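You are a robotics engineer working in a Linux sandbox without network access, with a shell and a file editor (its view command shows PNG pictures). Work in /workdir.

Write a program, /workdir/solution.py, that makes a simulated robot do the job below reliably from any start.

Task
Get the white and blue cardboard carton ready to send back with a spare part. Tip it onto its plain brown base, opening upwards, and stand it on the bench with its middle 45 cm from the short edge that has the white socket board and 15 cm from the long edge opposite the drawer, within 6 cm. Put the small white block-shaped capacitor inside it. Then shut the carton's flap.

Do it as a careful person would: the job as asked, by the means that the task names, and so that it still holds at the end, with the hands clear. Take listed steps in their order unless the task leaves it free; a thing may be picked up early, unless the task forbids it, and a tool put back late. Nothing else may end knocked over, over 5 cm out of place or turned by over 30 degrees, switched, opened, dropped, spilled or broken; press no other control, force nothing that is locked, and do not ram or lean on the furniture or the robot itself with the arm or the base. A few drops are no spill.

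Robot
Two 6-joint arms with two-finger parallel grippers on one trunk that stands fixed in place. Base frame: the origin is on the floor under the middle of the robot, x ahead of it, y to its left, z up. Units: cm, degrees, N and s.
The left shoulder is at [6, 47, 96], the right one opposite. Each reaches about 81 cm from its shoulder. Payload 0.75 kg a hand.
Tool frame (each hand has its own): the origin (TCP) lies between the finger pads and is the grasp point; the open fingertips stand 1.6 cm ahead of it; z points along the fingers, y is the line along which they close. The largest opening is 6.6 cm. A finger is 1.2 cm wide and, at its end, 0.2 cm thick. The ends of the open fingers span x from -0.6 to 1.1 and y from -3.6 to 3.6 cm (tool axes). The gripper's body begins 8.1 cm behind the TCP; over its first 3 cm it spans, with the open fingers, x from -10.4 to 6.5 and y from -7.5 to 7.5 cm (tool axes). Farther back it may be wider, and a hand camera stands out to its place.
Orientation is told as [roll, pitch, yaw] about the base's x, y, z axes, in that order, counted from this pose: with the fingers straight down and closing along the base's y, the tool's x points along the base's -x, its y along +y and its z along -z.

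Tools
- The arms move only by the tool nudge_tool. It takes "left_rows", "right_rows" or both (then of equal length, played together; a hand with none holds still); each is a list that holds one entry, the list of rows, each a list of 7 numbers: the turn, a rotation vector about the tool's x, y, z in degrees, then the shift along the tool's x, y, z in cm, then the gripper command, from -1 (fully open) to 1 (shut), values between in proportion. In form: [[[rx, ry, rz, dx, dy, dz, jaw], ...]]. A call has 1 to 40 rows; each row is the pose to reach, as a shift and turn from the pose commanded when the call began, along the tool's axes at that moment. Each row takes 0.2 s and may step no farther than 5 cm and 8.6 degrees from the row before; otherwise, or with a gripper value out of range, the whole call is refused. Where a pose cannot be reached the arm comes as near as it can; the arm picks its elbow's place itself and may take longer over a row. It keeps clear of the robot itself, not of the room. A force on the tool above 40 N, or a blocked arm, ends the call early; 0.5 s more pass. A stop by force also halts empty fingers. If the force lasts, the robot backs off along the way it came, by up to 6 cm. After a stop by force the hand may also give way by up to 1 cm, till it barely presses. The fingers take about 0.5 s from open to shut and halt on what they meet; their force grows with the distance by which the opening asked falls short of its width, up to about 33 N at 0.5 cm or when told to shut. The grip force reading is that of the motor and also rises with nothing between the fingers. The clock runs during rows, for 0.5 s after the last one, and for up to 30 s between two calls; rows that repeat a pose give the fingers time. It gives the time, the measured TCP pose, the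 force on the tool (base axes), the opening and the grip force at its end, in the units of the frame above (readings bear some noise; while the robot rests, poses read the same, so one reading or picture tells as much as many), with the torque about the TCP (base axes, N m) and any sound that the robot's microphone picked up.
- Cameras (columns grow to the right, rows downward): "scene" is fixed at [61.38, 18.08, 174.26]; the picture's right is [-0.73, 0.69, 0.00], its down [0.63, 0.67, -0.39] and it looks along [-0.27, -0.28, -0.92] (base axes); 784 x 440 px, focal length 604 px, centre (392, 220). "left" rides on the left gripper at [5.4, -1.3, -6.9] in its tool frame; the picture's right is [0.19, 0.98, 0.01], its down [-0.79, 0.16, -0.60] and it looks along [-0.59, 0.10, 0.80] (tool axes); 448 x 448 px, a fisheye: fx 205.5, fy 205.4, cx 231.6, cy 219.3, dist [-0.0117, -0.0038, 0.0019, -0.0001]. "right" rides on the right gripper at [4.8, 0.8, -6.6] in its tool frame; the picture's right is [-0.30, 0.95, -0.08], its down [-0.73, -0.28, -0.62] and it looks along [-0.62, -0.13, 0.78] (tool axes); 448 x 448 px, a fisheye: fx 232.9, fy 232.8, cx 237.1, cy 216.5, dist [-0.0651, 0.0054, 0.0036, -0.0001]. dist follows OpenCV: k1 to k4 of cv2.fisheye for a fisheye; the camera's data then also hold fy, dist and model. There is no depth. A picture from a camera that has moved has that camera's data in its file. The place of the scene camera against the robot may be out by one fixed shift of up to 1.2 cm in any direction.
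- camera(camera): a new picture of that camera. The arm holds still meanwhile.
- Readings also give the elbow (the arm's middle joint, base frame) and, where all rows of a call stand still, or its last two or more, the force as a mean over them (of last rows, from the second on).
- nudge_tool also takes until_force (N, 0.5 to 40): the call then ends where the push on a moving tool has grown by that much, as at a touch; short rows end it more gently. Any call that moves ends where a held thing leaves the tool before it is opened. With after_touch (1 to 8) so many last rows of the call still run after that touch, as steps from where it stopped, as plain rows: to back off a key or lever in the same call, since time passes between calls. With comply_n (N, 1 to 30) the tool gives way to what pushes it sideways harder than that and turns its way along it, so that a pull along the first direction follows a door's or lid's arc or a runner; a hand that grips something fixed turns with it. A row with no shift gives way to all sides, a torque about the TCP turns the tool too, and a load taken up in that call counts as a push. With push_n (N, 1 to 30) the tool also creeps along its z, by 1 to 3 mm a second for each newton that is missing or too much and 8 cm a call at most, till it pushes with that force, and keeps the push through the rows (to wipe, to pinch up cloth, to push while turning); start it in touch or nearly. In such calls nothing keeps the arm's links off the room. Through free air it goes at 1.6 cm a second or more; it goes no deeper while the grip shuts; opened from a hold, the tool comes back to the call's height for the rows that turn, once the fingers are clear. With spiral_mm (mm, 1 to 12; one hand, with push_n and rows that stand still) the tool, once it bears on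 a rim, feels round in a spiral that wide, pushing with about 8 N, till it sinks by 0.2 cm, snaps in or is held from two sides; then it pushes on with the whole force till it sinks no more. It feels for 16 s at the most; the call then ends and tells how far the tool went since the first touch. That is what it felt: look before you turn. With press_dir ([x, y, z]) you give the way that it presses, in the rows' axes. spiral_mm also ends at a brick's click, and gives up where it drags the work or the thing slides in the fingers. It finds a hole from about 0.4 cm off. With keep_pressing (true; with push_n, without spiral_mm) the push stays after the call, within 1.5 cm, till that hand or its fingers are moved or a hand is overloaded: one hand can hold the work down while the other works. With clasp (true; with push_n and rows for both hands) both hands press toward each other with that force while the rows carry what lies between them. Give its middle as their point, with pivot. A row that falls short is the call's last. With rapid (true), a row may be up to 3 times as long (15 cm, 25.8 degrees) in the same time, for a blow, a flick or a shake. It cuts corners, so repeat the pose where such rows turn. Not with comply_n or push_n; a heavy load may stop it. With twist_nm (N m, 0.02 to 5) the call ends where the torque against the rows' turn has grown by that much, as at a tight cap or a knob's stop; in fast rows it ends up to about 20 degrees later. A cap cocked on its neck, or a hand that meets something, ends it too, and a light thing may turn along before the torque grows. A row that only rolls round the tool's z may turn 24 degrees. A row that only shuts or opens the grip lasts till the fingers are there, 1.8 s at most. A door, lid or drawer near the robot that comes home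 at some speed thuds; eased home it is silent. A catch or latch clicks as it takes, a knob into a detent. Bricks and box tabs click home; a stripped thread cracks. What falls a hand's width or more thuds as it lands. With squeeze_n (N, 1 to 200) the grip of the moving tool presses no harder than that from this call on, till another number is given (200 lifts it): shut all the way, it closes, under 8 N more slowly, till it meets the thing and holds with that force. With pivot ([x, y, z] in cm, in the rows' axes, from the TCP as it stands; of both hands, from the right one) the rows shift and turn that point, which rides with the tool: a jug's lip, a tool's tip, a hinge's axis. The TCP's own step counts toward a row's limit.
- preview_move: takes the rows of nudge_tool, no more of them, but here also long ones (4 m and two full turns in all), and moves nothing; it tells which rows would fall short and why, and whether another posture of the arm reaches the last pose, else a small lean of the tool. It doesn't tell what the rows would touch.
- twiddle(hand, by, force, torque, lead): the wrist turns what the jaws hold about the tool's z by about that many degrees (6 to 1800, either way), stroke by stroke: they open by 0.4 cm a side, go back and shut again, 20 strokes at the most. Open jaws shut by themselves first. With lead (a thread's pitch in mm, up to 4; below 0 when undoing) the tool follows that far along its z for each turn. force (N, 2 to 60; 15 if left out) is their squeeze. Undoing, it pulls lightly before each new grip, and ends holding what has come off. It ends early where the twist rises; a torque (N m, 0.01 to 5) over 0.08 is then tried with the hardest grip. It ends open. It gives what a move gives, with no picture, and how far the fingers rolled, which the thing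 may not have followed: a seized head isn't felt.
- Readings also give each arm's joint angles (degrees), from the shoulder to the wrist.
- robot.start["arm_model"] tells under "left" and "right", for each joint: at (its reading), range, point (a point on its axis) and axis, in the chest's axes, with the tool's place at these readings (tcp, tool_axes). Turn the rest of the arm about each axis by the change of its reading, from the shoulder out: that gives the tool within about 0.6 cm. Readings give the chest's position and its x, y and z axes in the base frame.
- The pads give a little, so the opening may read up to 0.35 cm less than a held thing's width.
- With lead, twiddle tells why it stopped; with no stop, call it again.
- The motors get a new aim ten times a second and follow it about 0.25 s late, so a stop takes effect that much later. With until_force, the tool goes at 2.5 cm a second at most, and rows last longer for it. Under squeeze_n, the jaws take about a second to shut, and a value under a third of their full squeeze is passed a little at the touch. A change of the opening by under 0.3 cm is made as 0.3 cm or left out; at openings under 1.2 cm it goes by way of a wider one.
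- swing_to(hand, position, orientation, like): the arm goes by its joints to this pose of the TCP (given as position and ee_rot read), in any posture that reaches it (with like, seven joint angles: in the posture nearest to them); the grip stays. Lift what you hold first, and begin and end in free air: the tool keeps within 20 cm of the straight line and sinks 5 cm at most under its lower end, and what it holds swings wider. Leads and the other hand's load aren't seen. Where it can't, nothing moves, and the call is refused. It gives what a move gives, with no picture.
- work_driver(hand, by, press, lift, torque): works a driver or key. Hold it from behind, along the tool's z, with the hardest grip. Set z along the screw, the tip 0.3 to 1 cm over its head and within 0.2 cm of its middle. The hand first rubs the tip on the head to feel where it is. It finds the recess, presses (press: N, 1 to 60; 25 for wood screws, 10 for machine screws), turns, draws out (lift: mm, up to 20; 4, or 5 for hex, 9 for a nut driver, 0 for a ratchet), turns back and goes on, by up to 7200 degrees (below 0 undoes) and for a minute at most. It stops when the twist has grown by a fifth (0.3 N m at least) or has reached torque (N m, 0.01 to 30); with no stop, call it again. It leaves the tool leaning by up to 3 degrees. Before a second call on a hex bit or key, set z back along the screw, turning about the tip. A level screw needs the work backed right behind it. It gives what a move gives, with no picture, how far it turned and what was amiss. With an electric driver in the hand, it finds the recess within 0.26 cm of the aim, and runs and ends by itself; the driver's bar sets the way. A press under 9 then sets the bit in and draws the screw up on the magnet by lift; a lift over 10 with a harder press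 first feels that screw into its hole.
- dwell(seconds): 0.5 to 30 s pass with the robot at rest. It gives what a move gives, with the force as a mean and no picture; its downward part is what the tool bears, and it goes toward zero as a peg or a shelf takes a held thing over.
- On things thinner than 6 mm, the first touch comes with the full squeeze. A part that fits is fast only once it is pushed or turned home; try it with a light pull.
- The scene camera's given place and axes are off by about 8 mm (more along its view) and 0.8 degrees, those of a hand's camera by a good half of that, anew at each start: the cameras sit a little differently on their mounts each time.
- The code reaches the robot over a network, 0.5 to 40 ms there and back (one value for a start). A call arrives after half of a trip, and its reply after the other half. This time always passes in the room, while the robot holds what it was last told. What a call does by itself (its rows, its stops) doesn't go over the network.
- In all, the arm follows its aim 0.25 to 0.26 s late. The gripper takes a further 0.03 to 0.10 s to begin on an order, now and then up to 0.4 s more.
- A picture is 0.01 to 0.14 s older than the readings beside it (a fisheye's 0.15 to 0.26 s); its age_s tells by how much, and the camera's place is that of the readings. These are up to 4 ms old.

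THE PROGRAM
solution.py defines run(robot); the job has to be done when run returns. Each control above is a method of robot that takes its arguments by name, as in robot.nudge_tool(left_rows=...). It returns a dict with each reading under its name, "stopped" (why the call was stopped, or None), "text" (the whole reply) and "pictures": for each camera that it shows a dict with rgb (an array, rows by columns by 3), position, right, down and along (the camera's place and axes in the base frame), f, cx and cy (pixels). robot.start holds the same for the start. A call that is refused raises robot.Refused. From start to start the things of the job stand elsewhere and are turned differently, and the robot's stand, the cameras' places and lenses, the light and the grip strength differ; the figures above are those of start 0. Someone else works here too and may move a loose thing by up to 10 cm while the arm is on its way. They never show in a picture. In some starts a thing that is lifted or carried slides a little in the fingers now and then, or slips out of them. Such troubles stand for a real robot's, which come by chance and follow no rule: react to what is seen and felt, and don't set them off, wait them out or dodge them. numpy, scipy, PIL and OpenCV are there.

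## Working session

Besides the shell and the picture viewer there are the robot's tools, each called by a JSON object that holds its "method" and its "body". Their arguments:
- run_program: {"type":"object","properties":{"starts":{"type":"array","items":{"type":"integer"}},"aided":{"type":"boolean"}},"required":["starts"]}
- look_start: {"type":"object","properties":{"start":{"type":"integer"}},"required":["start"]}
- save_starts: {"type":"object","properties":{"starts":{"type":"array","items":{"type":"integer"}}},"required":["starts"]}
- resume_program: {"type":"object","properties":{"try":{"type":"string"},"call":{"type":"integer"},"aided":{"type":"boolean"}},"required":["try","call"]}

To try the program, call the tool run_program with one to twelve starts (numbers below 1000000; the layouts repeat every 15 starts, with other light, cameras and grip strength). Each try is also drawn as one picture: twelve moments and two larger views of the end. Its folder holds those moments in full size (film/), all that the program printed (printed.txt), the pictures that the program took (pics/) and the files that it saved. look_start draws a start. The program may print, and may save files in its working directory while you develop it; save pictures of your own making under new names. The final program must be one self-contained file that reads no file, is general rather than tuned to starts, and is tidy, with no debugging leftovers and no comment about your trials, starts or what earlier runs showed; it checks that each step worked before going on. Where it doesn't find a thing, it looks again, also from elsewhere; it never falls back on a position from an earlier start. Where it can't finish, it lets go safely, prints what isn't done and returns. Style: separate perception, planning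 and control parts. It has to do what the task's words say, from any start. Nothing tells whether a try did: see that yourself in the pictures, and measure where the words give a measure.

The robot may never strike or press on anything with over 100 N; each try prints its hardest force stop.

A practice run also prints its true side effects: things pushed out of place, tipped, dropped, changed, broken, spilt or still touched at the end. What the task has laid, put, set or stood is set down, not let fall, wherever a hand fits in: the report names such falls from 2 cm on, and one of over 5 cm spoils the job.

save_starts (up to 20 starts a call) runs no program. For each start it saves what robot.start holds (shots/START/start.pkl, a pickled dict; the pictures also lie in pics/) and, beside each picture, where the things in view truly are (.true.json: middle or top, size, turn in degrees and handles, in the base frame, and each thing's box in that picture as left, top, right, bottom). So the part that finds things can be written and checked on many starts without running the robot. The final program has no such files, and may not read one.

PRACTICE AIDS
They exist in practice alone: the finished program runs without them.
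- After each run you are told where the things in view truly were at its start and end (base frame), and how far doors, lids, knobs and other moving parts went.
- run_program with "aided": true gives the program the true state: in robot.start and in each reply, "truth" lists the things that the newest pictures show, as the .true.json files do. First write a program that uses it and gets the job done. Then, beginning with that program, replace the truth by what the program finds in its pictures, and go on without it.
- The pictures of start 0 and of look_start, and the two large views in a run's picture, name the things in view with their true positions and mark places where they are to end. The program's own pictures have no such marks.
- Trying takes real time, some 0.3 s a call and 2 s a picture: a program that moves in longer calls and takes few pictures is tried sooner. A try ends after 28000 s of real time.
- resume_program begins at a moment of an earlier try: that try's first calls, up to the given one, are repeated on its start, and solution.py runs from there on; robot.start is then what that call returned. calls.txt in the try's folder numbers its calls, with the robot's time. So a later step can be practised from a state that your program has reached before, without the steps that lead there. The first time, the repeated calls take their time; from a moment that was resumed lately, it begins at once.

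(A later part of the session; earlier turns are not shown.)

{"method": "run_program", "body": {"starts": [3,10,50,78,7,37,41,5,36,28,24,62], "aided": true}}

```text
start 3: the program ran to its end; ended at 219 s after 121 calls; force stops 0; side effects: none; picture: runs/026_start3/film.png
truly, at the start (base frame, cm): torch carton middle [55.5, -4.4, 81.3], turned 54.0 degrees; bench back strip top [81.4, -34.5, 75.3], turned 136.0 degrees; fan capacitor middle [50.1, -14.7, 76.2], turned 16.0 degrees; torch carton top [53.5, -1.8, 81.2], turned 54.0 degrees; carton flap middle [60.7, -11.9, 76.4], turned to 92.7 degrees (shut 0.0, open 150.0); plastic cup middle [48.2, 8.4, 79.8], turned 79.0 degrees
truly, at the end (base frame, cm): torch carton middle [65.6, -19.8, 78.7], turned 136.0 degrees; bench back strip top [81.4, -34.5, 75.3], turned 136.0 degrees; fan capacitor middle [68.1, -20.5, 76.4], turned 147.0 degrees; torch carton top [65.6, -19.8, 75.5], turned 136.0 degrees; carton flap middle [65.2, -19.5, 82.2], turned to -0.0 degrees (shut 0.0, open 150.0)
truly, parts that move: carton flap turns from 0 (shut) to 150 (open) degrees: 92.7 at the start, -0 to 114.6 on the way, -0 at the end; iron mains switch turns from -12 (shut) to 12 (open) degrees: -12 at the start, -12 to -12 on the way, -12 at the end
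The carton stands packed and shut at its place.
real 266

start 10: the program ran to its end; ended at 233 s after 139 calls; force stops 0; side effects: none; picture: runs/026_start10/film.png
truly, at the start (base frame, cm): torch carton middle [35.7, 71.1, 79.6], turned 140.0 degrees; bench back strip top [71.2, 38.0, 76.2], turned 140.0 degrees; fan capacitor middle [37.8, 53.9, 77.1], turned -70.0 degrees; torch carton top [35.7, 71.1, 76.3], turned 140.0 degrees; carton flap middle [38.2, 69.0, 88.3], turned to 72.5 degrees (shut 0.0, open 150.0)
truly, at the end (base frame, cm): torch carton middle [55.6, 52.1, 79.6], turned 79.0 degrees; bench back strip top [71.2, 38.0, 76.2], turned 140.0 degrees; carton flap middle [55.7, 52.5, 83.1], turned to -0.0 degrees (shut 0.0, open 150.0)
truly, parts that move: carton flap turns from 0 (shut) to 150 (open) degrees: 72.5 at the start, -0 to 126 on the way, -0 at the end; iron mains switch turns from -12 (shut) to 12 (open) degrees: -12 at the start, -12 to -12 on the way, -12 at the end
Setback: the carton is not where it was seen.
The carton stands packed and shut at its place.
real 288

start 50: the program ran to its end; ended at 232 s after 125 calls; force stops 0; side effects: none; picture: runs/026_start50/film.png
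truly, at the start (base frame, cm): torch carton middle [44.9, -0.6, 82.6], turned 88.0 degrees; bench back strip top [42.0, -42.5, 76.9], turned 89.0 degrees; fan capacitor middle [32.1, -3.4, 77.8], turned -76.0 degrees; carton flap middle [44.5, -10.5, 80.0], turned to 89.6 degrees (shut 0.0, open 150.0); plastic cup middle [49.9, 13.7, 81.4], turned 98.0 degrees
truly, at the end (base frame, cm): torch carton middle [42.7, -19.8, 80.3], turned 75.0 degrees; bench back strip top [42.0, -42.5, 76.9], turned 89.0 degrees; fan capacitor middle [42.2, -22.0, 77.9], turned 77.0 degrees; torch carton top [42.7, -19.8, 77.0], turned 75.0 degrees; carton flap middle [42.8, -19.3, 83.8], turned to -0.0 degrees (shut 0.0, open 150.0)
truly, parts that move: carton flap turns from 0 (shut) to 150 (open) degrees: 89.6 at the start, -0 to 115.5 on the way, -0 at the end; iron mains switch turns from -12 (shut) to 12 (open) degrees: -12 at the start, -12 to -12 on the way, -12 at the end
The carton stands packed and shut at its place.
real 283

start 78: the program ran to its end; ended at 225 s after 126 calls; force stops 0; side effects: none; picture: runs/026_start78/film.png
truly, at the start (base frame, cm): torch carton middle [54.8, -3.9, 82.1], turned 120.0 degrees; bench back strip top [81.4, -34.5, 76.5], turned 136.0 degrees; fan capacitor middle [50.1, -14.9, 77.4], turned 17.0 degrees; torch carton top [53.2, -1.1, 81.5], turned 120.0 degrees; carton flap middle [59.6, -12.3, 79.3], turned to 86.9 degrees (shut 0.0, open 150.0); plastic cup middle [48.2, 8.4, 81.1], turned 79.0 degrees
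truly, at the end (base frame, cm): torch carton middle [64.2, -19.6, 80.0], turned 134.0 degrees; bench back strip top [81.4, -34.5, 76.5], turned 136.0 degrees; fan capacitor middle [65.7, -20.8, 77.6], turned 132.0 degrees; torch carton top [64.2, -19.6, 76.7], turned 134.0 degrees; carton flap middle [63.9, -19.3, 83.4], turned to -0.0 degrees (shut 0.0, open 150.0)
truly, parts that move: carton flap turns from 0 (shut) to 150 (open) degrees: 86.9 at the start, -0 to 107.8 on the way, -0 at the end; iron mains switch turns from -12 (shut) to 12 (open) degrees: -12 at the start, -12 to -12 on the way, -12 at the end
The carton stands packed and shut at its place.
real 290

start 7: the program ran to its end; ended at 189 s after 115 calls; force stops 0; side effects: none; picture: runs/026_start7/film.png
truly, at the start (base frame, cm): torch carton middle [38.9, -32.2, 79.8], turned 94.0 degrees; bench back strip top [39.6, -80.7, 76.4], turned 94.0 degrees; fan capacitor middle [41.3, -43.1, 77.3], turned -160.0 degrees; torch carton top [38.9, -32.2, 76.5], turned 94.0 degrees; carton flap middle [39.1, -35.8, 88.6], turned to 75.7 degrees (shut 0.0, open 150.0); top left small parts cabinet drawer middle [23.1, 89.9, 113.8], slid to 0.0 (shut 0.0, open 12.5); top second small parts cabinet drawer middle [32.8, 90.5, 113.8], slid to 0.0 (shut 0.0, open 12.5); plastic cup middle [36.4, -20.0, 80.9], turned 39.0 degrees
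truly, at the end (base frame, cm): torch carton middle [38.7, -58.6, 79.8], turned 94.0 degrees; bench back strip top [39.6, -80.7, 76.4], turned 94.0 degrees; carton flap middle [38.6, -58.2, 83.3], turned to -0.0 degrees (shut 0.0, open 150.0); top left small parts cabinet drawer middle [23.1, 89.9, 113.8], slid to 0.0 (shut 0.0, open 12.5)
truly, parts that move: carton flap turns from 0 (shut) to 150 (open) degrees: 75.7 at the start, -0 to 116.5 on the way, -0 at the end; top left small parts cabinet drawer slides from 0 (shut) to 125 (open) mm: 0 at the start, 0 to 0 on the way, 0 at the end; top second small parts cabinet drawer slides from 0 (shut) to 125 (open) mm: 0 at the start, 0 to 0 on the way, 0 at the end; iron mains switch turns from -12 (shut) to 12 (open) degrees: -12 at the start, -12 to -12 on the way, -12 at the end
The carton stands packed and shut at its place.
real 240

start 37: the program ran to its end; ended at 206 s after 127 calls; force stops 0; side effects: none; picture: runs/026_start37/film.png
truly, at the start (base frame, cm): torch carton middle [38.8, -32.2, 79.2], turned 94.0 degrees; bench back strip top [39.6, -80.8, 75.8], turned 94.0 degrees; fan capacitor middle [41.3, -43.2, 76.7], turned -160.0 degrees; torch carton top [38.8, -32.2, 76.0], turned 94.0 degrees; carton flap middle [39.2, -37.3, 88.2], turned to 92.0 degrees (shut 0.0, open 150.0); plastic cup middle [36.3, -20.0, 80.3], turned 39.0 degrees; top left small parts cabinet drawer middle [23.2, 89.9, 113.2], slid to 0.0 (shut 0.0, open 12.5); top second small parts cabinet drawer middle [32.8, 90.5, 113.2], slid to 0.0 (shut 0.0, open 12.5)
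truly, at the end (base frame, cm): torch carton middle [39.6, -60.5, 79.2], turned 34.0 degrees; bench back strip top [39.6, -80.8, 75.8], turned 94.0 degrees; carton flap middle [40.0, -60.2, 82.7], turned to -0.0 degrees (shut 0.0, open 150.0); top left small parts cabinet drawer middle [23.2, 89.9, 113.2], slid to 0.0 (shut 0.0, open 12.5)
truly, parts that move: carton flap turns from 0 (shut) to 150 (open) degrees: 92 at the start, -0 to 114.7 on the way, -0 at the end; top left small parts cabinet drawer slides from 0 (shut) to 125 (open) mm: 0 at the start, 0 to 0 on the way, 0 at the end; top second small parts cabinet drawer slides from 0 (shut) to 125 (open) mm: 0 at the start, 0 to 0 on the way, 0 at the end; iron mains switch turns from -12 (shut) to 12 (open) degrees: -12 at the start, -12 to -12 on the way, -12 at the end
The carton stands packed and shut at its place.
real 251

start 41: the program ran to its end; ended at 225 s after 122 calls; force stops 0; side effects: none; picture: runs/026_start41/film.png
truly, at the start (base frame, cm): torch carton middle [54.4, -1.6, 81.9], turned -13.0 degrees; bench back strip top [82.0, -29.9, 75.7], turned 138.0 degrees; fan capacitor middle [48.5, -5.9, 76.6], turned -103.0 degrees; torch carton top [51.9, 0.5, 82.5], turned -13.0 degrees; carton flap middle [60.4, -7.0, 76.5], turned to 80.1 degrees (shut 0.0, open 150.0); plastic cup middle [43.1, 7.9, 80.2], turned 145.0 degrees
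truly, at the end (base frame, cm): torch carton middle [64.1, -15.7, 79.1], turned 137.0 degrees; bench back strip top [82.0, -29.9, 75.7], turned 138.0 degrees; torch carton top [64.1, -15.7, 75.8], turned 137.0 degrees; carton flap middle [63.8, -15.4, 82.6], turned to -0.0 degrees (shut 0.0, open 150.0)
truly, parts that move: carton flap turns from 0 (shut) to 150 (open) degrees: 80.1 at the start, -0 to 121.5 on the way, -0 at the end; iron mains switch turns from -12 (shut) to 12 (open) degrees: -12 at the start, -12 to -12 on the way, -12 at the end
The carton stands packed and shut at its place.
real 290

start 5: the program ran to its end; ended at 284 s after 148 calls; force stops 0; side effects: none; picture: runs/026_start5/film.png
truly, at the start (base frame, cm): torch carton middle [53.0, -5.3, 81.1], turned -174.0 degrees; bench back strip top [80.5, -36.0, 75.2], turned 134.0 degrees; fan capacitor middle [45.8, -15.4, 76.1], turned -31.0 degrees; torch carton top [50.6, -3.1, 80.8], turned -174.0 degrees; carton flap middle [60.0, -11.5, 77.0], turned to 88.0 degrees (shut 0.0, open 150.0); plastic cup middle [46.3, 9.3, 79.7], turned 143.0 degrees
truly, at the end (base frame, cm): torch carton middle [64.3, -21.0, 78.6], turned 133.0 degrees; bench back strip top [80.5, -36.0, 75.2], turned 134.0 degrees; fan capacitor middle [64.6, -20.4, 76.2], turned 134.0 degrees; torch carton top [64.3, -21.0, 75.3], turned 133.0 degrees; carton flap middle [64.0, -20.7, 82.1], turned to -0.0 degrees (shut 0.0, open 150.0)
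truly, parts that move: carton flap turns from 0 (shut) to 150 (open) degrees: 88 at the start, -0 to 115.2 on the way, -0 at the end; iron mains switch turns from -12 (shut) to 12 (open) degrees: -12 at the start, -12 to -12 on the way, -12 at the end
Setback: no safe way was found to take the capacitor.
The carton stands packed and shut at its place.
real 344

start 36: the program ran to its end; ended at 214 s after 124 calls; force stops 0; side effects: none; picture: runs/026_start36/film.png
truly, at the start (base frame, cm): torch carton middle [51.5, -63.6, 82.4], turned -10.0 degrees; bench back strip top [22.0, -93.4, 76.5], turned 51.0 degrees; fan capacitor middle [42.0, -59.8, 77.4], turned 88.0 degrees; torch carton top [53.6, -61.0, 82.2], turned -10.0 degrees; carton flap middle [45.5, -70.2, 79.4], turned to 73.9 degrees (shut 0.0, open 150.0)
truly, at the end (base frame, cm): torch carton middle [35.9, -77.5, 79.9], turned 51.0 degrees; bench back strip top [22.0, -93.4, 76.5], turned 51.0 degrees; carton flap middle [36.2, -77.2, 83.3], turned to -0.0 degrees (shut 0.0, open 150.0)
truly, parts that move: carton flap turns from 0 (shut) to 150 (open) degrees: 73.9 at the start, -0 to 123.8 on the way, -0 at the end; iron mains switch turns from -12 (shut) to 12 (open) degrees: -12 at the start, -12 to -12 on the way, -12 at the end
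The carton stands packed and shut at its place.
real 267

start 28: the program ran to its end; ended at 216 s after 121 calls; force stops 0; side effects: none; picture: runs/026_start28/film.png
truly, at the start (base frame, cm): torch carton middle [37.9, -38.0, 80.6], turned 87.0 degrees; bench back strip top [39.3, -79.0, 75.6], turned 96.0 degrees; fan capacitor middle [25.6, -46.0, 76.5], turned -101.0 degrees; torch carton top [38.1, -34.7, 80.6], turned 87.0 degrees; carton flap middle [37.5, -46.7, 77.3], turned to 73.4 degrees (shut 0.0, open 150.0); plastic cup middle [38.7, -24.7, 80.1], turned 61.0 degrees
truly, at the end (base frame, cm): torch carton middle [38.3, -59.0, 79.0], turned 36.0 degrees; bench back strip top [39.3, -79.0, 75.6], turned 96.0 degrees; carton flap middle [38.7, -58.7, 82.5], turned to -0.0 degrees (shut 0.0, open 150.0); top left small parts cabinet drawer middle [16.8, 91.0, 113.0], slid to 0.0 (shut 0.0, open 12.5)
truly, parts that move: carton flap turns from 0 (shut) to 150 (open) degrees: 73.4 at the start, -0 to 118.9 on the way, -0 at the end; top left small parts cabinet drawer slides from 0 (shut) to 125 (open) mm: 0 at the start, 0 to 0 on the way, 0 at the end; iron mains switch turns from -12 (shut) to 12 (open) degrees: -12 at the start, -12 to -12 on the way, -12 at the end
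Setback: no safe way was found to carry the carton.
Setback: no safe way was found to carry the carton.
Setback: no safe way was found to carry the carton.
Setback: no safe way was found to carry the carton.
Setback: no safe way was found to carry the carton.
Setback: no safe way was found to carry the carton.
Setback: no safe way was found to carry the carton.
Not done: the carton does not stand at its place.
real 293

start 24: the program ran to its end; ended at 257 s after 134 calls; force stops 0; side effects: none; picture: runs/026_start24/film.png
truly, at the start (base frame, cm): torch carton middle [56.2, -3.1, 81.9], turned 133.0 degrees; bench back strip top [82.5, -31.4, 76.9], turned 136.0 degrees; fan capacitor middle [42.0, -5.6, 77.8], turned -169.0 degrees; torch carton top [53.9, -0.7, 81.9], turned 133.0 degrees; carton flap middle [62.3, -9.6, 77.9], turned to 81.0 degrees (shut 0.0, open 150.0); plastic cup middle [46.8, 10.2, 81.4], turned 118.0 degrees
truly, at the end (base frame, cm): torch carton middle [65.4, -17.9, 80.3], turned 139.0 degrees; bench back strip top [82.5, -31.4, 76.9], turned 136.0 degrees; fan capacitor middle [65.1, -18.6, 77.9], turned -37.0 degrees; carton flap middle [65.1, -17.6, 83.8], turned to -0.0 degrees (shut 0.0, open 150.0)
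truly, parts that move: carton flap turns from 0 (shut) to 150 (open) degrees: 81 at the start, -0 to 116.5 on the way, -0 at the end; iron mains switch turns from -12 (shut) to 12 (open) degrees: -12 at the start, -12 to -12 on the way, -12 at the end
Setback: the carton is not in the hand.
The carton stands packed and shut at its place.
real 304

start 62: the program ran to its end; ended at 223 s after 124 calls; force stops 0; side effects: none; picture: runs/026_start62/film.png
truly, at the start (base frame, cm): torch carton middle [47.4, 4.4, 80.2], turned 135.0 degrees; bench back strip top [80.0, -31.6, 76.8], turned 135.0 degrees; fan capacitor middle [42.2, -7.0, 77.7], turned -131.0 degrees; torch carton top [47.4, 4.4, 76.9], turned 135.0 degrees; carton flap middle [50.3, 1.5, 89.1], turned to 81.7 degrees (shut 0.0, open 150.0); plastic cup middle [42.7, 15.2, 81.3], turned 164.0 degrees
truly, at the end (base frame, cm): torch carton middle [63.6, -16.3, 80.2], turned 135.0 degrees; bench back strip top [80.0, -31.6, 76.8], turned 135.0 degrees; carton flap middle [63.3, -16.0, 83.7], turned to -0.0 degrees (shut 0.0, open 150.0)
truly, parts that move: carton flap turns from 0 (shut) to 150 (open) degrees: 81.7 at the start, -0 to 112.4 on the way, -0 at the end; iron mains switch turns from -12 (shut) to 12 (open) degrees: -12 at the start, -12 to -12 on the way, -12 at the end
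The carton stands packed and shut at its place.
real 283
```

```bash
cd /workdir; ls; wc -l src/*; ls runs | tail -15; cat tr.sh; cat mk.sh build.sh
```

```text
__pycache__
build.sh
dev.py
e1.py
ed.py
exp
exp.py
mk.sh
mont.py
pics
runs
shots
show.py
sol.py
solution.py
src
start0
t1.py
t10.py
t11.py
t12.py
t13.py
t15.py
t16.py
t17.py
t18.py
t19.py
t2.py
t20.py
t21.py
t22.py
t3.py
t4.py
t5.py
t6.py
t7.py
t8.py
t9.py
tab.py
tr.sh
v
   306 src/a_model.py
   398 src/b_carton.py
   186 src/c_bench.py
   118 src/d_capacitor.py
   430 src/e_plan.py
   150 src/f_control.py
   442 src/g_job.py
    71 src/z_dev.py
    11 src/z_extra.txt
  2112 total
025_start38
025_start4
025_start40
026_start10
026_start24
026_start28
026_start3
026_start36
026_start37
026_start41
026_start5
026_start50
026_start62
026_start7
026_start78
#!/bin/bash
# usage: tr.sh 018_16 from to [all]
f=runs/${1/_/_start}/trace.txt
if [ -z "$4" ]; then grep -vE '^ +[0-9]+ ' $f; else cat $f; fi | sed -E 's/ +/ /g; s/\[ /\[/g; s/ \]/\]/g' | cut -c1-200 | sed -n "${2:-1},${3:-200}p"
#!/bin/bash
cd /workdir; ./build.sh; cat sol.py src/z_dev.py > solution.py; python -c "import solution"
#!/bin/bash
cat /workdir/src/[a-y]_*.py > /workdir/sol.py
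```

```bash
cd /workdir; cat src/g_job.py
```

```text
# ======================================================================================
# Keeping track of the scene
# ======================================================================================

def nearness_residuals(pose, expected, degrees, centimetres):
    rotation_vector, offset = difference(expected, pose)
    return np.r_[rotation_vector / degrees, offset / centimetres]


def flap_residual(carton, expected):
    return (carton.flap - expected.flap) / 8.0


class Eyes:
    """Takes pictures and brings the scene and the arms' misreadings up to date."""

    def __init__(self, robot, arms):
        self.robot = robot
        self.arms = arms

    def _picture(self, camera):
        return self.robot.camera(camera=camera)["pictures"][camera]

    def scene_view(self, focus=None):
        view = View(self._picture("scene"), focus)
        for arm in self.arms:
            view.hide_behind(*arm.balls(), 1.5)
        return view

    def hand_view(self, arm, focus=None):
        view = View(self._picture(arm.side), focus, arm.pose @ arm.model.camera_mount)
        view.hide_behind(*arm.balls(), 0.6)
        return view

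    @staticmethod
    def track_carton(scene, view):
        """The carton as the scene view shows it, or None."""
        def prior(carton, _):
            return np.r_[nearness_residuals(carton.pose, before.pose, 3.0, 1.5),
                         flap_residual(carton, before), resting_residuals(carton, scene.height)]

        def rating(carton):
            return agreement(view, carton)[0] - 0.001 * norm(carton.lean) - 0.015 * carton.stands_askew

        before = replace(scene.carton, flap=likeliest_flap([view], scene.carton))
        carton, _ = fit_carton(before, [view], prior, (6, 5, 4, 3, 2, 2))
        if max(carton.flap, before.flap) < 9.0:         # so small a gap shows only from close by
            carton = replace(carton, flap=before.flap)
        found = find_carton(view, scene.height) if rating(carton) < 0.99 else None
        if found and rating(found) > rating(carton) + 0.01:
            unchanged = replace(found, flap=scene.carton.flap)
            carton = unchanged if rating(unchanged) > rating(found) - 0.005 else found
        return carton if rating(carton) > 0.8 else None

    def _refit(self, arm, expected, prior, focus):
        """Fits the carton, and if the hand's camera sees it well also the hand's pose, to new pictures.
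        Gives the carton, or None if it is not about where expected, and the views."""
        def residuals(carton, tool):
            tool = arm.pose if tool is None else tool
            return np.r_[prior(carton, tool), flap_residual(carton, expected), nearness_residuals(tool, arm.pose, 3.0, 1.2)]

        views = far, near = self.scene_view(focus), self.hand_view(arm, focus)
        near.hide(lambda rays: expected.trace(near.eye, rays)[1] < 3.0)        # too near for the lens
        correction = turn_onto_carton(near, expected)
        near.pose = correction @ near.pose
        windows = (8, 8, 6, 5, 4, 3, 2, 2)
        carton, tool = fit_carton(expected, views, residuals, windows, correction @ arm.pose)
        flap = likeliest_flap(views, carton)
        if flap != carton.flap:
            expected = replace(expected, flap=flap)
            carton, tool = fit_carton(replace(carton, flap=flap), views, residuals, windows, tool)
        (far_match, far_share), (near_match, near_share) = agreement(far, carton), agreement(near, carton)
        rotation_vector, offset = difference(arm.read_pose, tool)
        plausible = norm(rotation_vector) < 16 and norm(offset) < 7
        unmistakable = near_match > 0.9 and near_share > 0.4 and norm(origin(tool) - origin(arm.pose)) < 2.0
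        if plausible and near_match > 0.8 and (far_match > 0.8 or far_share < 0.25 or unmistakable):
            arm.model.misreading = rotation_vector, offset
            return carton, views
        near.pose = arm.pose @ arm.model.camera_mount
        carton, _ = fit_carton(expected, [far], residuals, windows)
        far_match, far_share = agreement(far, carton)
        return (carton if far_match > 0.88 and far_share > 0.25 else None), views

    def check_carton(self, scene, arm):
        """Makes sure that the carton still rests where it was seen. Gives the views."""
        def prior(carton, _):
            return np.r_[nearness_residuals(carton.pose, before.pose, 2.0, 0.3), resting_residuals(carton, scene.height)]

        before = scene.carton
        carton, views = self._refit(arm, before, prior, scene.focus)
        scene.carton = carton or before
        if carton is None or norm(carton.centre - before.centre) > 1.5:
            raise Setback("the carton is not where it was seen")
        return views

    def check_hold(self, scene, arm, hold):
        """Makes sure that the carton hangs in the hand. Gives the tool's pose in the carton's frame."""
        def prior(carton, tool):
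            rise = tool[2, 3] - arm.pose[2, 3]      # which the scene camera, from above, hardly shows
            return np.r_[nearness_residuals(carton.pose @ hold, tool, 5.0, 0.6), rise / 0.08]

        carton, _ = self._refit(arm, Carton(arm.pose @ inverse(hold), scene.carton.flap), prior, scene.focus)
        if carton is None:
            raise Setback("the carton is not in the hand")
        scene.carton = carton
        hold = inverse(carton.pose) @ arm.pose
        if apply(hold, FINGERTIP[None])[0, 2] > CARTON_HALF[2]:
            raise Setback("the carton has slid out of the fingers")
        return hold

    @staticmethod
    def seek_capacitor(scene, view):
        """Looks for the capacitor on the bench and, if it is not there, in the carton.
        While its last place is hidden, it is taken to lie there still."""
        sighting = find_capacitor(view, scene.bench, scene.carton, scene.bench, (-4, -4), (72, 44),
                                  () if view.is_close else scene.ruled_out)
        if sighting.score > CERTAIN_SCORE:
            scene.capacitor = sighting.pose
        elif scene.capacitor is None or not hidden(view, scene.carton, capacitor_corners(scene.capacitor[None])).any():
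            scene.capacitor = sighting.pose if sighting.score > LIKELY_SCORE and not view.is_close else None
        if scene.capacitor is None and view.is_close and scene.carton.tilt < 10:
            scene.filled = pale_area_inside(view, scene.carton) > 2.5

    def check_capacitor(self, scene, arm):
        """Whether a close look finds the capacitor in its place. Its size there tells how high the hand truly is."""
        below = np.r_[origin(scene.capacitor)[:2], scene.height]
        view = self.hand_view(arm, below)
        sighting = find_capacitor(view, scene.bench, scene.carton, shift(below), (-8, -8), (8, 8))
        if sighting.score > 0.4:
            sighting = gauge_capacitor(view, sighting)
        if sighting.score < CERTAIN_SCORE or norm((origin(sighting.pose) - below)[:2]) > 4.0:
            return False
        error = capacitor_corners(sighting.pose)[:, 2].min() - scene.height
        scene.capacitor = raised(sighting.pose, -error)
        arm.model.misreading = difference(arm.read_pose, raised(arm.pose, -error))
        return True


# ======================================================================================
# The job
# ======================================================================================

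def affordable(plan, deed):
    if plan.cost > AFFORDABLE:
        raise Setback(f"no safe way was found to {deed}")
    return plan


class Job:
    """Looks, does the first step that is still to be done, clears the hands and looks again."""

    MOST_STEPS = 20
    SHUT_FLAP = 5.0

    def __init__(self, robot):
        self.arms = {side: Arm(robot, side) for side in ("left", "right")}
        self.models = [arm.model for arm in self.arms.values()]
        self.eyes = Eyes(robot, list(self.arms.values()))
        self.scene = unexplored_scene(USUAL_BENCH_HEIGHT, Carton(shift(-100 * Z), 0.0))
        self.knows_bench = False
        self.put_back = None                # how to set down what a hand holds, if its step breaks off

    def do(self):
        """Gives a list of what could not be done."""
        for steps_left in range(self.MOST_STEPS, -3, -1):
            try:
                self.clear_hands()
                if not self.knows_bench and steps_left > 0:
                    self.get_bearings()
                    continue
                if self.knows_bench:
                    self.survey()
                if steps_left <= 0 or not self.undone():
                    break
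                self.next_step()()
            except Setback as setback:
                print(f"Setback: {setback}.")
        return self.undone()

    def is_placed(self):
        scene = self.scene
        return self.knows_bench and scene.carton.tilt < 5.0 and scene.miss < (5.0 if scene.filled else 4.6)

    def undone(self):
        filled = self.knows_bench and self.scene.filled
        shut = self.knows_bench and self.scene.carton.flap < self.SHUT_FLAP
        return [lack for lack, done in (("the carton does not stand at its place", self.is_placed()),
                                        ("the capacitor is not in the carton", filled),
                                        ("the flap is not shut", shut)) if not done]

    def next_step(self):
        scene = self.scene
        upright, narrow = scene.carton.tilt < 5.0, scene.carton.flap < WIDE_FLAP - 8.0
        if self.is_placed():
            return self.shut_flap if scene.filled else self.widen_flap if narrow else self.fill_carton
        if upright and scene.carton.flap < 50.0:
            return self.slide_carton
        if upright and scene.carton.flap < 85.0 and plan_sweep(scene, self.models, WIDE_FLAP).cost < 2.5:
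            return self.widen_flap
        return self.stand_carton

    # ---- Moving about ----

    def clear_hands(self):
        if self.put_back:
            self.put_back()
            self.put_back = None
        self.park(self.arms.values())

    def park(self, arms):
        for arm in arms:
            if np.abs(arm.posture - arm.model.PARKED).max() > 12.0:
                self.go(arm, arm.model.PARKED)

    def go(self, arm, posture, loaded=False):
        clear = plan_escape(self.scene, arm.model, arm.pose, arm.opening)
        if clear is not None:
            arm.glide([clear], arm.SLOW)
        route = plan_route(self.scene, arm.model, arm.posture, posture, arm.opening, loaded)
        arm.swing(route, arm.STEADY if loaded else arm.FAST)

    def travel(self, arm, pose, loaded=False):
        self.park(other for other in self.arms.values() if other is not arm)
        model = arm.model
        posture = model.solve(model.within_reach(model.as_read(pose)))[0]
        self.go(arm, np.clip(posture, model.LOW, model.HIGH - 1), loaded)

    def hover_over(self, point, distance, slant=10.0, arm=None):
        """Brings a hand's camera to look at the point; that of a given arm looks from a new side. Gives the arm."""
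        models = [arm.model] if arm else reaching(self.models, point)
        shunned = [origin(arm.pose @ arm.model.camera_mount)] if arm else []
        plan = affordable(plan_look(self.scene, models, point, distance, slant, shunned), "take a look")
        arm = self.arms[plan.model.side]
        self.travel(arm, plan.path[0])
        arm.grip(FULL_OPENING)
        return arm

    def approach_carton(self, planner, deed, opening):
        """Plans a path and brings the tool to its second pose, looking at the carton from the first two.
        Gives the arm and the plan."""
        scene = self.scene
        for _ in range(2):
            plan, planned_flap = affordable(planner(), deed), scene.carton.flap
            arm = self.arms[plan.model.side]
            arm.grip(opening)
            self.travel(arm, scene.carton.pose @ plan.path[0])
            self.eyes.check_carton(scene, arm)
            if abs(scene.carton.flap - planned_flap) < 4.0:
                break
        arm.glide(scene.carton.pose @ plan.path[:2])
        self.eyes.check_carton(scene, arm)
        arm.settle(scene.carton.pose @ plan.path[1])
        return arm, plan

    # ---- Looking ----

    def search_carton(self, spots, height_doubt):
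        """Looks for the carton through a hand's camera, from high above one spot after the other."""
        for spot in spots:
            view = self.eyes.hand_view(self.hover_over(spot, 40.0), spot)
            carton = find_carton(view, self.scene.height, height_doubt)
            if carton:
                return carton
        raise Setback("the carton was not found")

    def survey(self):
        """Finds everything anew while the arms are out of the way."""
        scene = self.scene
        view = self.eyes.scene_view(scene.focus)
        scene.carton = (self.eyes.track_carton(scene, view)
                        or self.search_carton([scene.focus, *scene.lookouts], 0.15))
        scene.clutter.update(view, scene.carton)
        if not scene.filled:
            self.eyes.seek_capacitor(scene, view)

    def get_bearings(self):
        """Finds the carton and the bench's edges; a hand looks round for what the scene camera misses."""
        ahead = np.array([[45.0, y, USUAL_BENCH_HEIGHT] for y in (0.0, -40.0, 40.0, 75.0, -75.0)])
        carton = find_carton(self.eyes.scene_view(), USUAL_BENCH_HEIGHT, 0.7) or self.search_carton(ahead, 0.7)
        self.scene = scene = unexplored_scene(carton.corners[:, 2].min(), carton)
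        views = list(self.eyes.check_carton(scene, self.hover_over(scene.focus, 36.0)))
        bench = find_bench(views, scene.focus)
        for heading in range(0, 360, 90):
            if bench is not None and socket_board_share(views, bench) > 0.04:
                break
            aside = turn(Z, heading) @ (np.eye(4) if bench is None else bench @ turn(Z, 135.0))
            views.append(self.eyes.hand_view(self.hover_over(scene.focus + 14.0 * aside[:3, 0], 36.0), scene.focus))
            bench = find_bench(views, scene.focus)
        if bench is None:
            raise Setback("the bench's edges were not found")
        scene.bench, scene.clutter, self.knows_bench = bench, Clutter(bench), True
        scene.clutter.update(views[1], scene.carton)
        self.eyes.seek_capacitor(scene, views[1])

    # ---- The steps ----

    def stand_carton(self):
        scene = self.scene
        arm, plan = self.approach_carton(lambda: plan_carry(scene, self.models), "carry the carton", WALL_OPENING)
        hold = plan.hold
        arm.glide(scene.carton.pose @ plan.path[2:], arm.SLOW)
        self.eyes.check_carton(scene, arm)
        arm.settle(scene.carton.pose @ plan.path[-1])
        self.put_back = lambda: self.give_up_carton(arm, hold)
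        arm.pinch_card()
        pinched = Carton(arm.pose @ inverse(hold), scene.carton.flap)
        arm.glide(carry_path(scene, pinched, plan.target)[:1] @ hold, arm.SLOW)
        hold = self.eyes.check_hold(scene, arm, hold)
        arm.glide(carry_path(scene, scene.carton, plan.target) @ hold)
        hold = self.eyes.check_hold(scene, arm, hold)
        arm.glide([raised(plan.target, 1.8) @ hold], arm.SLOW)
        hold = self.eyes.check_hold(scene, arm, hold)
        self.set_carton_down(arm, hold, plan.target)
        self.put_back = None

    def set_carton_down(self, arm, hold, pose):
        arm.touch(pose @ hold, 1.0)
        arm.grip(WALL_OPENING)
        self.scene.carton = self.scene.lowered(replace(self.scene.carton, pose=arm.pose @ inverse(hold)))

    def give_up_carton(self, arm, hold):
        """Sets the carton down where it is, in case the hand still has it."""
        held = replace(self.scene.carton, pose=arm.pose @ inverse(hold))
        self.set_carton_down(arm, hold, self.scene.lowered(held).pose)

    def slide_carton(self):
        scene = self.scene
        arm, plan = self.approach_carton(lambda: plan_push(scene, self.models), "slide the carton to its place", 0.0)
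        path = scene.carton.pose @ plan.path[2:]
        arm.glide(path, arm.SLOW)
        scene.carton = replace(scene.carton, pose=path[1] @ inverse(path[0]) @ scene.carton.pose)

    def widen_flap(self):
        scene = self.scene
        arm, plan = self.approach_carton(lambda: plan_sweep(scene, self.models, WIDE_FLAP), "open the flap wider", 0.0)
        path = scene.carton.pose @ plan.path
        arm.glide(path[2:-1], arm.SLOW)
        scene.carton = replace(scene.carton, flap=WIDE_FLAP)
        arm.settle(path[-2])
        arm.glide(path[-1:])

    def fill_carton(self):
        scene = self.scene
        if scene.capacitor is None:
            self.search_capacitor()
        if not scene.filled:
            self.lay_in(*self.take_capacitor())

    def search_capacitor(self):
        """Looks over the bench, and into the carton, with a hand's camera."""
        scene = self.scene
        for spot in (scene.focus, *scene.lookouts):
            _, view = self.eyes.check_carton(scene, self.hover_over(spot, 28.0))
            self.eyes.seek_capacitor(scene, view)
            if scene.filled or scene.capacitor is not None:
                return
        scene.ruled_out = ()
        raise Setback("the capacitor was not found")

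    def take_capacitor(self):
        """Gives the arm that holds the capacitor and the capacitor's pose in its hand."""
        scene = self.scene
        pick = min((plan_pick(scene, model) for model in reaching(self.models, scene.focus)),
                   key=lambda option: option.cost + plan_drop(scene, option.model).cost)
        if pick.cost > AFFORDABLE:
            scene.rule_out_capacitor()
        arm = self.arms[affordable(pick, "take the capacitor").model.side]
        self.travel(arm, scene.capacitor @ pick.path[0])
        arm.grip(pick.opening)
        self.confirm_capacitor(arm)
        pick = affordable(plan_pick(scene, arm.model, arm.pose), "take the capacitor")
        arm.grip(pick.opening)
        arm.glide(scene.capacitor @ pick.path[1:2])
        self.confirm_capacitor(arm)
        pick = affordable(plan_pick(scene, arm.model, arm.pose), "take the capacitor")
        _, above, down = scene.capacitor @ pick.path
        arm.grip(pick.opening)
        arm.glide([above], arm.SLOW)
        arm.settle(above)
        arm.touch(down, 0.8)
        arm.ease_off()
        self.put_back = lambda: self.give_up_capacitor(arm, down)
        arm.grip(0.0)
        load, scene.capacitor = inverse(down) @ scene.capacitor, None
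        arm.glide([raised(down, 4.0)], arm.SLOW)
        self.expect_load(arm)
        return arm, load

    def confirm_capacitor(self, arm):
        """Makes sure that the capacitor lies under the hand. Glare can hide it, so a look from aside may follow."""
        scene, here = self.scene, arm.pose
        if self.eyes.check_capacitor(scene, arm):
            return
        if not self.eyes.check_capacitor(scene, self.hover_over(origin(scene.capacitor), 20.0, 20.0, arm)):
            scene.rule_out_capacitor()
            raise Setback("the capacitor is not where it was seen")
        self.travel(arm, backed(here, 5.0))

    @staticmethod
    def expect_load(arm):
        if not arm.is_loaded:
            raise Setback("the capacitor is not in the hand")

    def give_up_capacitor(self, arm, down):
        """Lays the capacitor back where it was taken, if the hand still has it."""
        if arm.is_loaded:
            self.travel(arm, raised(down, 4.0), loaded=True)
            arm.touch(down, 1.0)
        arm.grip(arm.opening + 2.0)

    def lay_in(self, arm, load):
        scene = self.scene
        path = affordable(plan_drop(scene, arm.model, load, arm.opening), "reach into the carton").path
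        self.travel(arm, scene.carton.pose @ path[0], loaded=True)
        self.eyes.check_carton(scene, arm)
        arm.settle(scene.carton.pose @ path[0])
        arm.glide(scene.carton.pose @ path[1:2], arm.SLOW)
        self.eyes.check_carton(scene, arm)
        self.expect_load(arm)
        arm.touch(scene.carton.pose @ path[2], 0.5)
        self.put_back = None
        arm.grip(arm.opening + RELEASE)
        arm.glide(scene.carton.pose @ path[1::-1], arm.SLOW)
        _, view = self.eyes.check_carton(scene, arm)
        scene.filled = pale_area_inside(view, scene.carton) > 2.5

    def shut_flap(self):
        scene = self.scene
        arm, plan = self.approach_carton(lambda: plan_sweep(scene, self.models, 0.0), "shut the flap", 0.0)
        path = scene.carton.pose @ plan.path
        arm.glide(path[2:-2], arm.SLOW)
        scene.carton = replace(scene.carton, flap=0.0)
        arm.touch(path[-2], 1.2, force=6.0)
        arm.glide(path[-1:])
        self.eyes.check_carton(scene, self.hover_over(scene.carton.centre, 25.0, 45.0, arm))


def run(robot):
    undone = Job(robot).do()
    print("Not done: " + "; ".join(undone) + "." if undone else "The carton stands packed and shut at its place.")
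```

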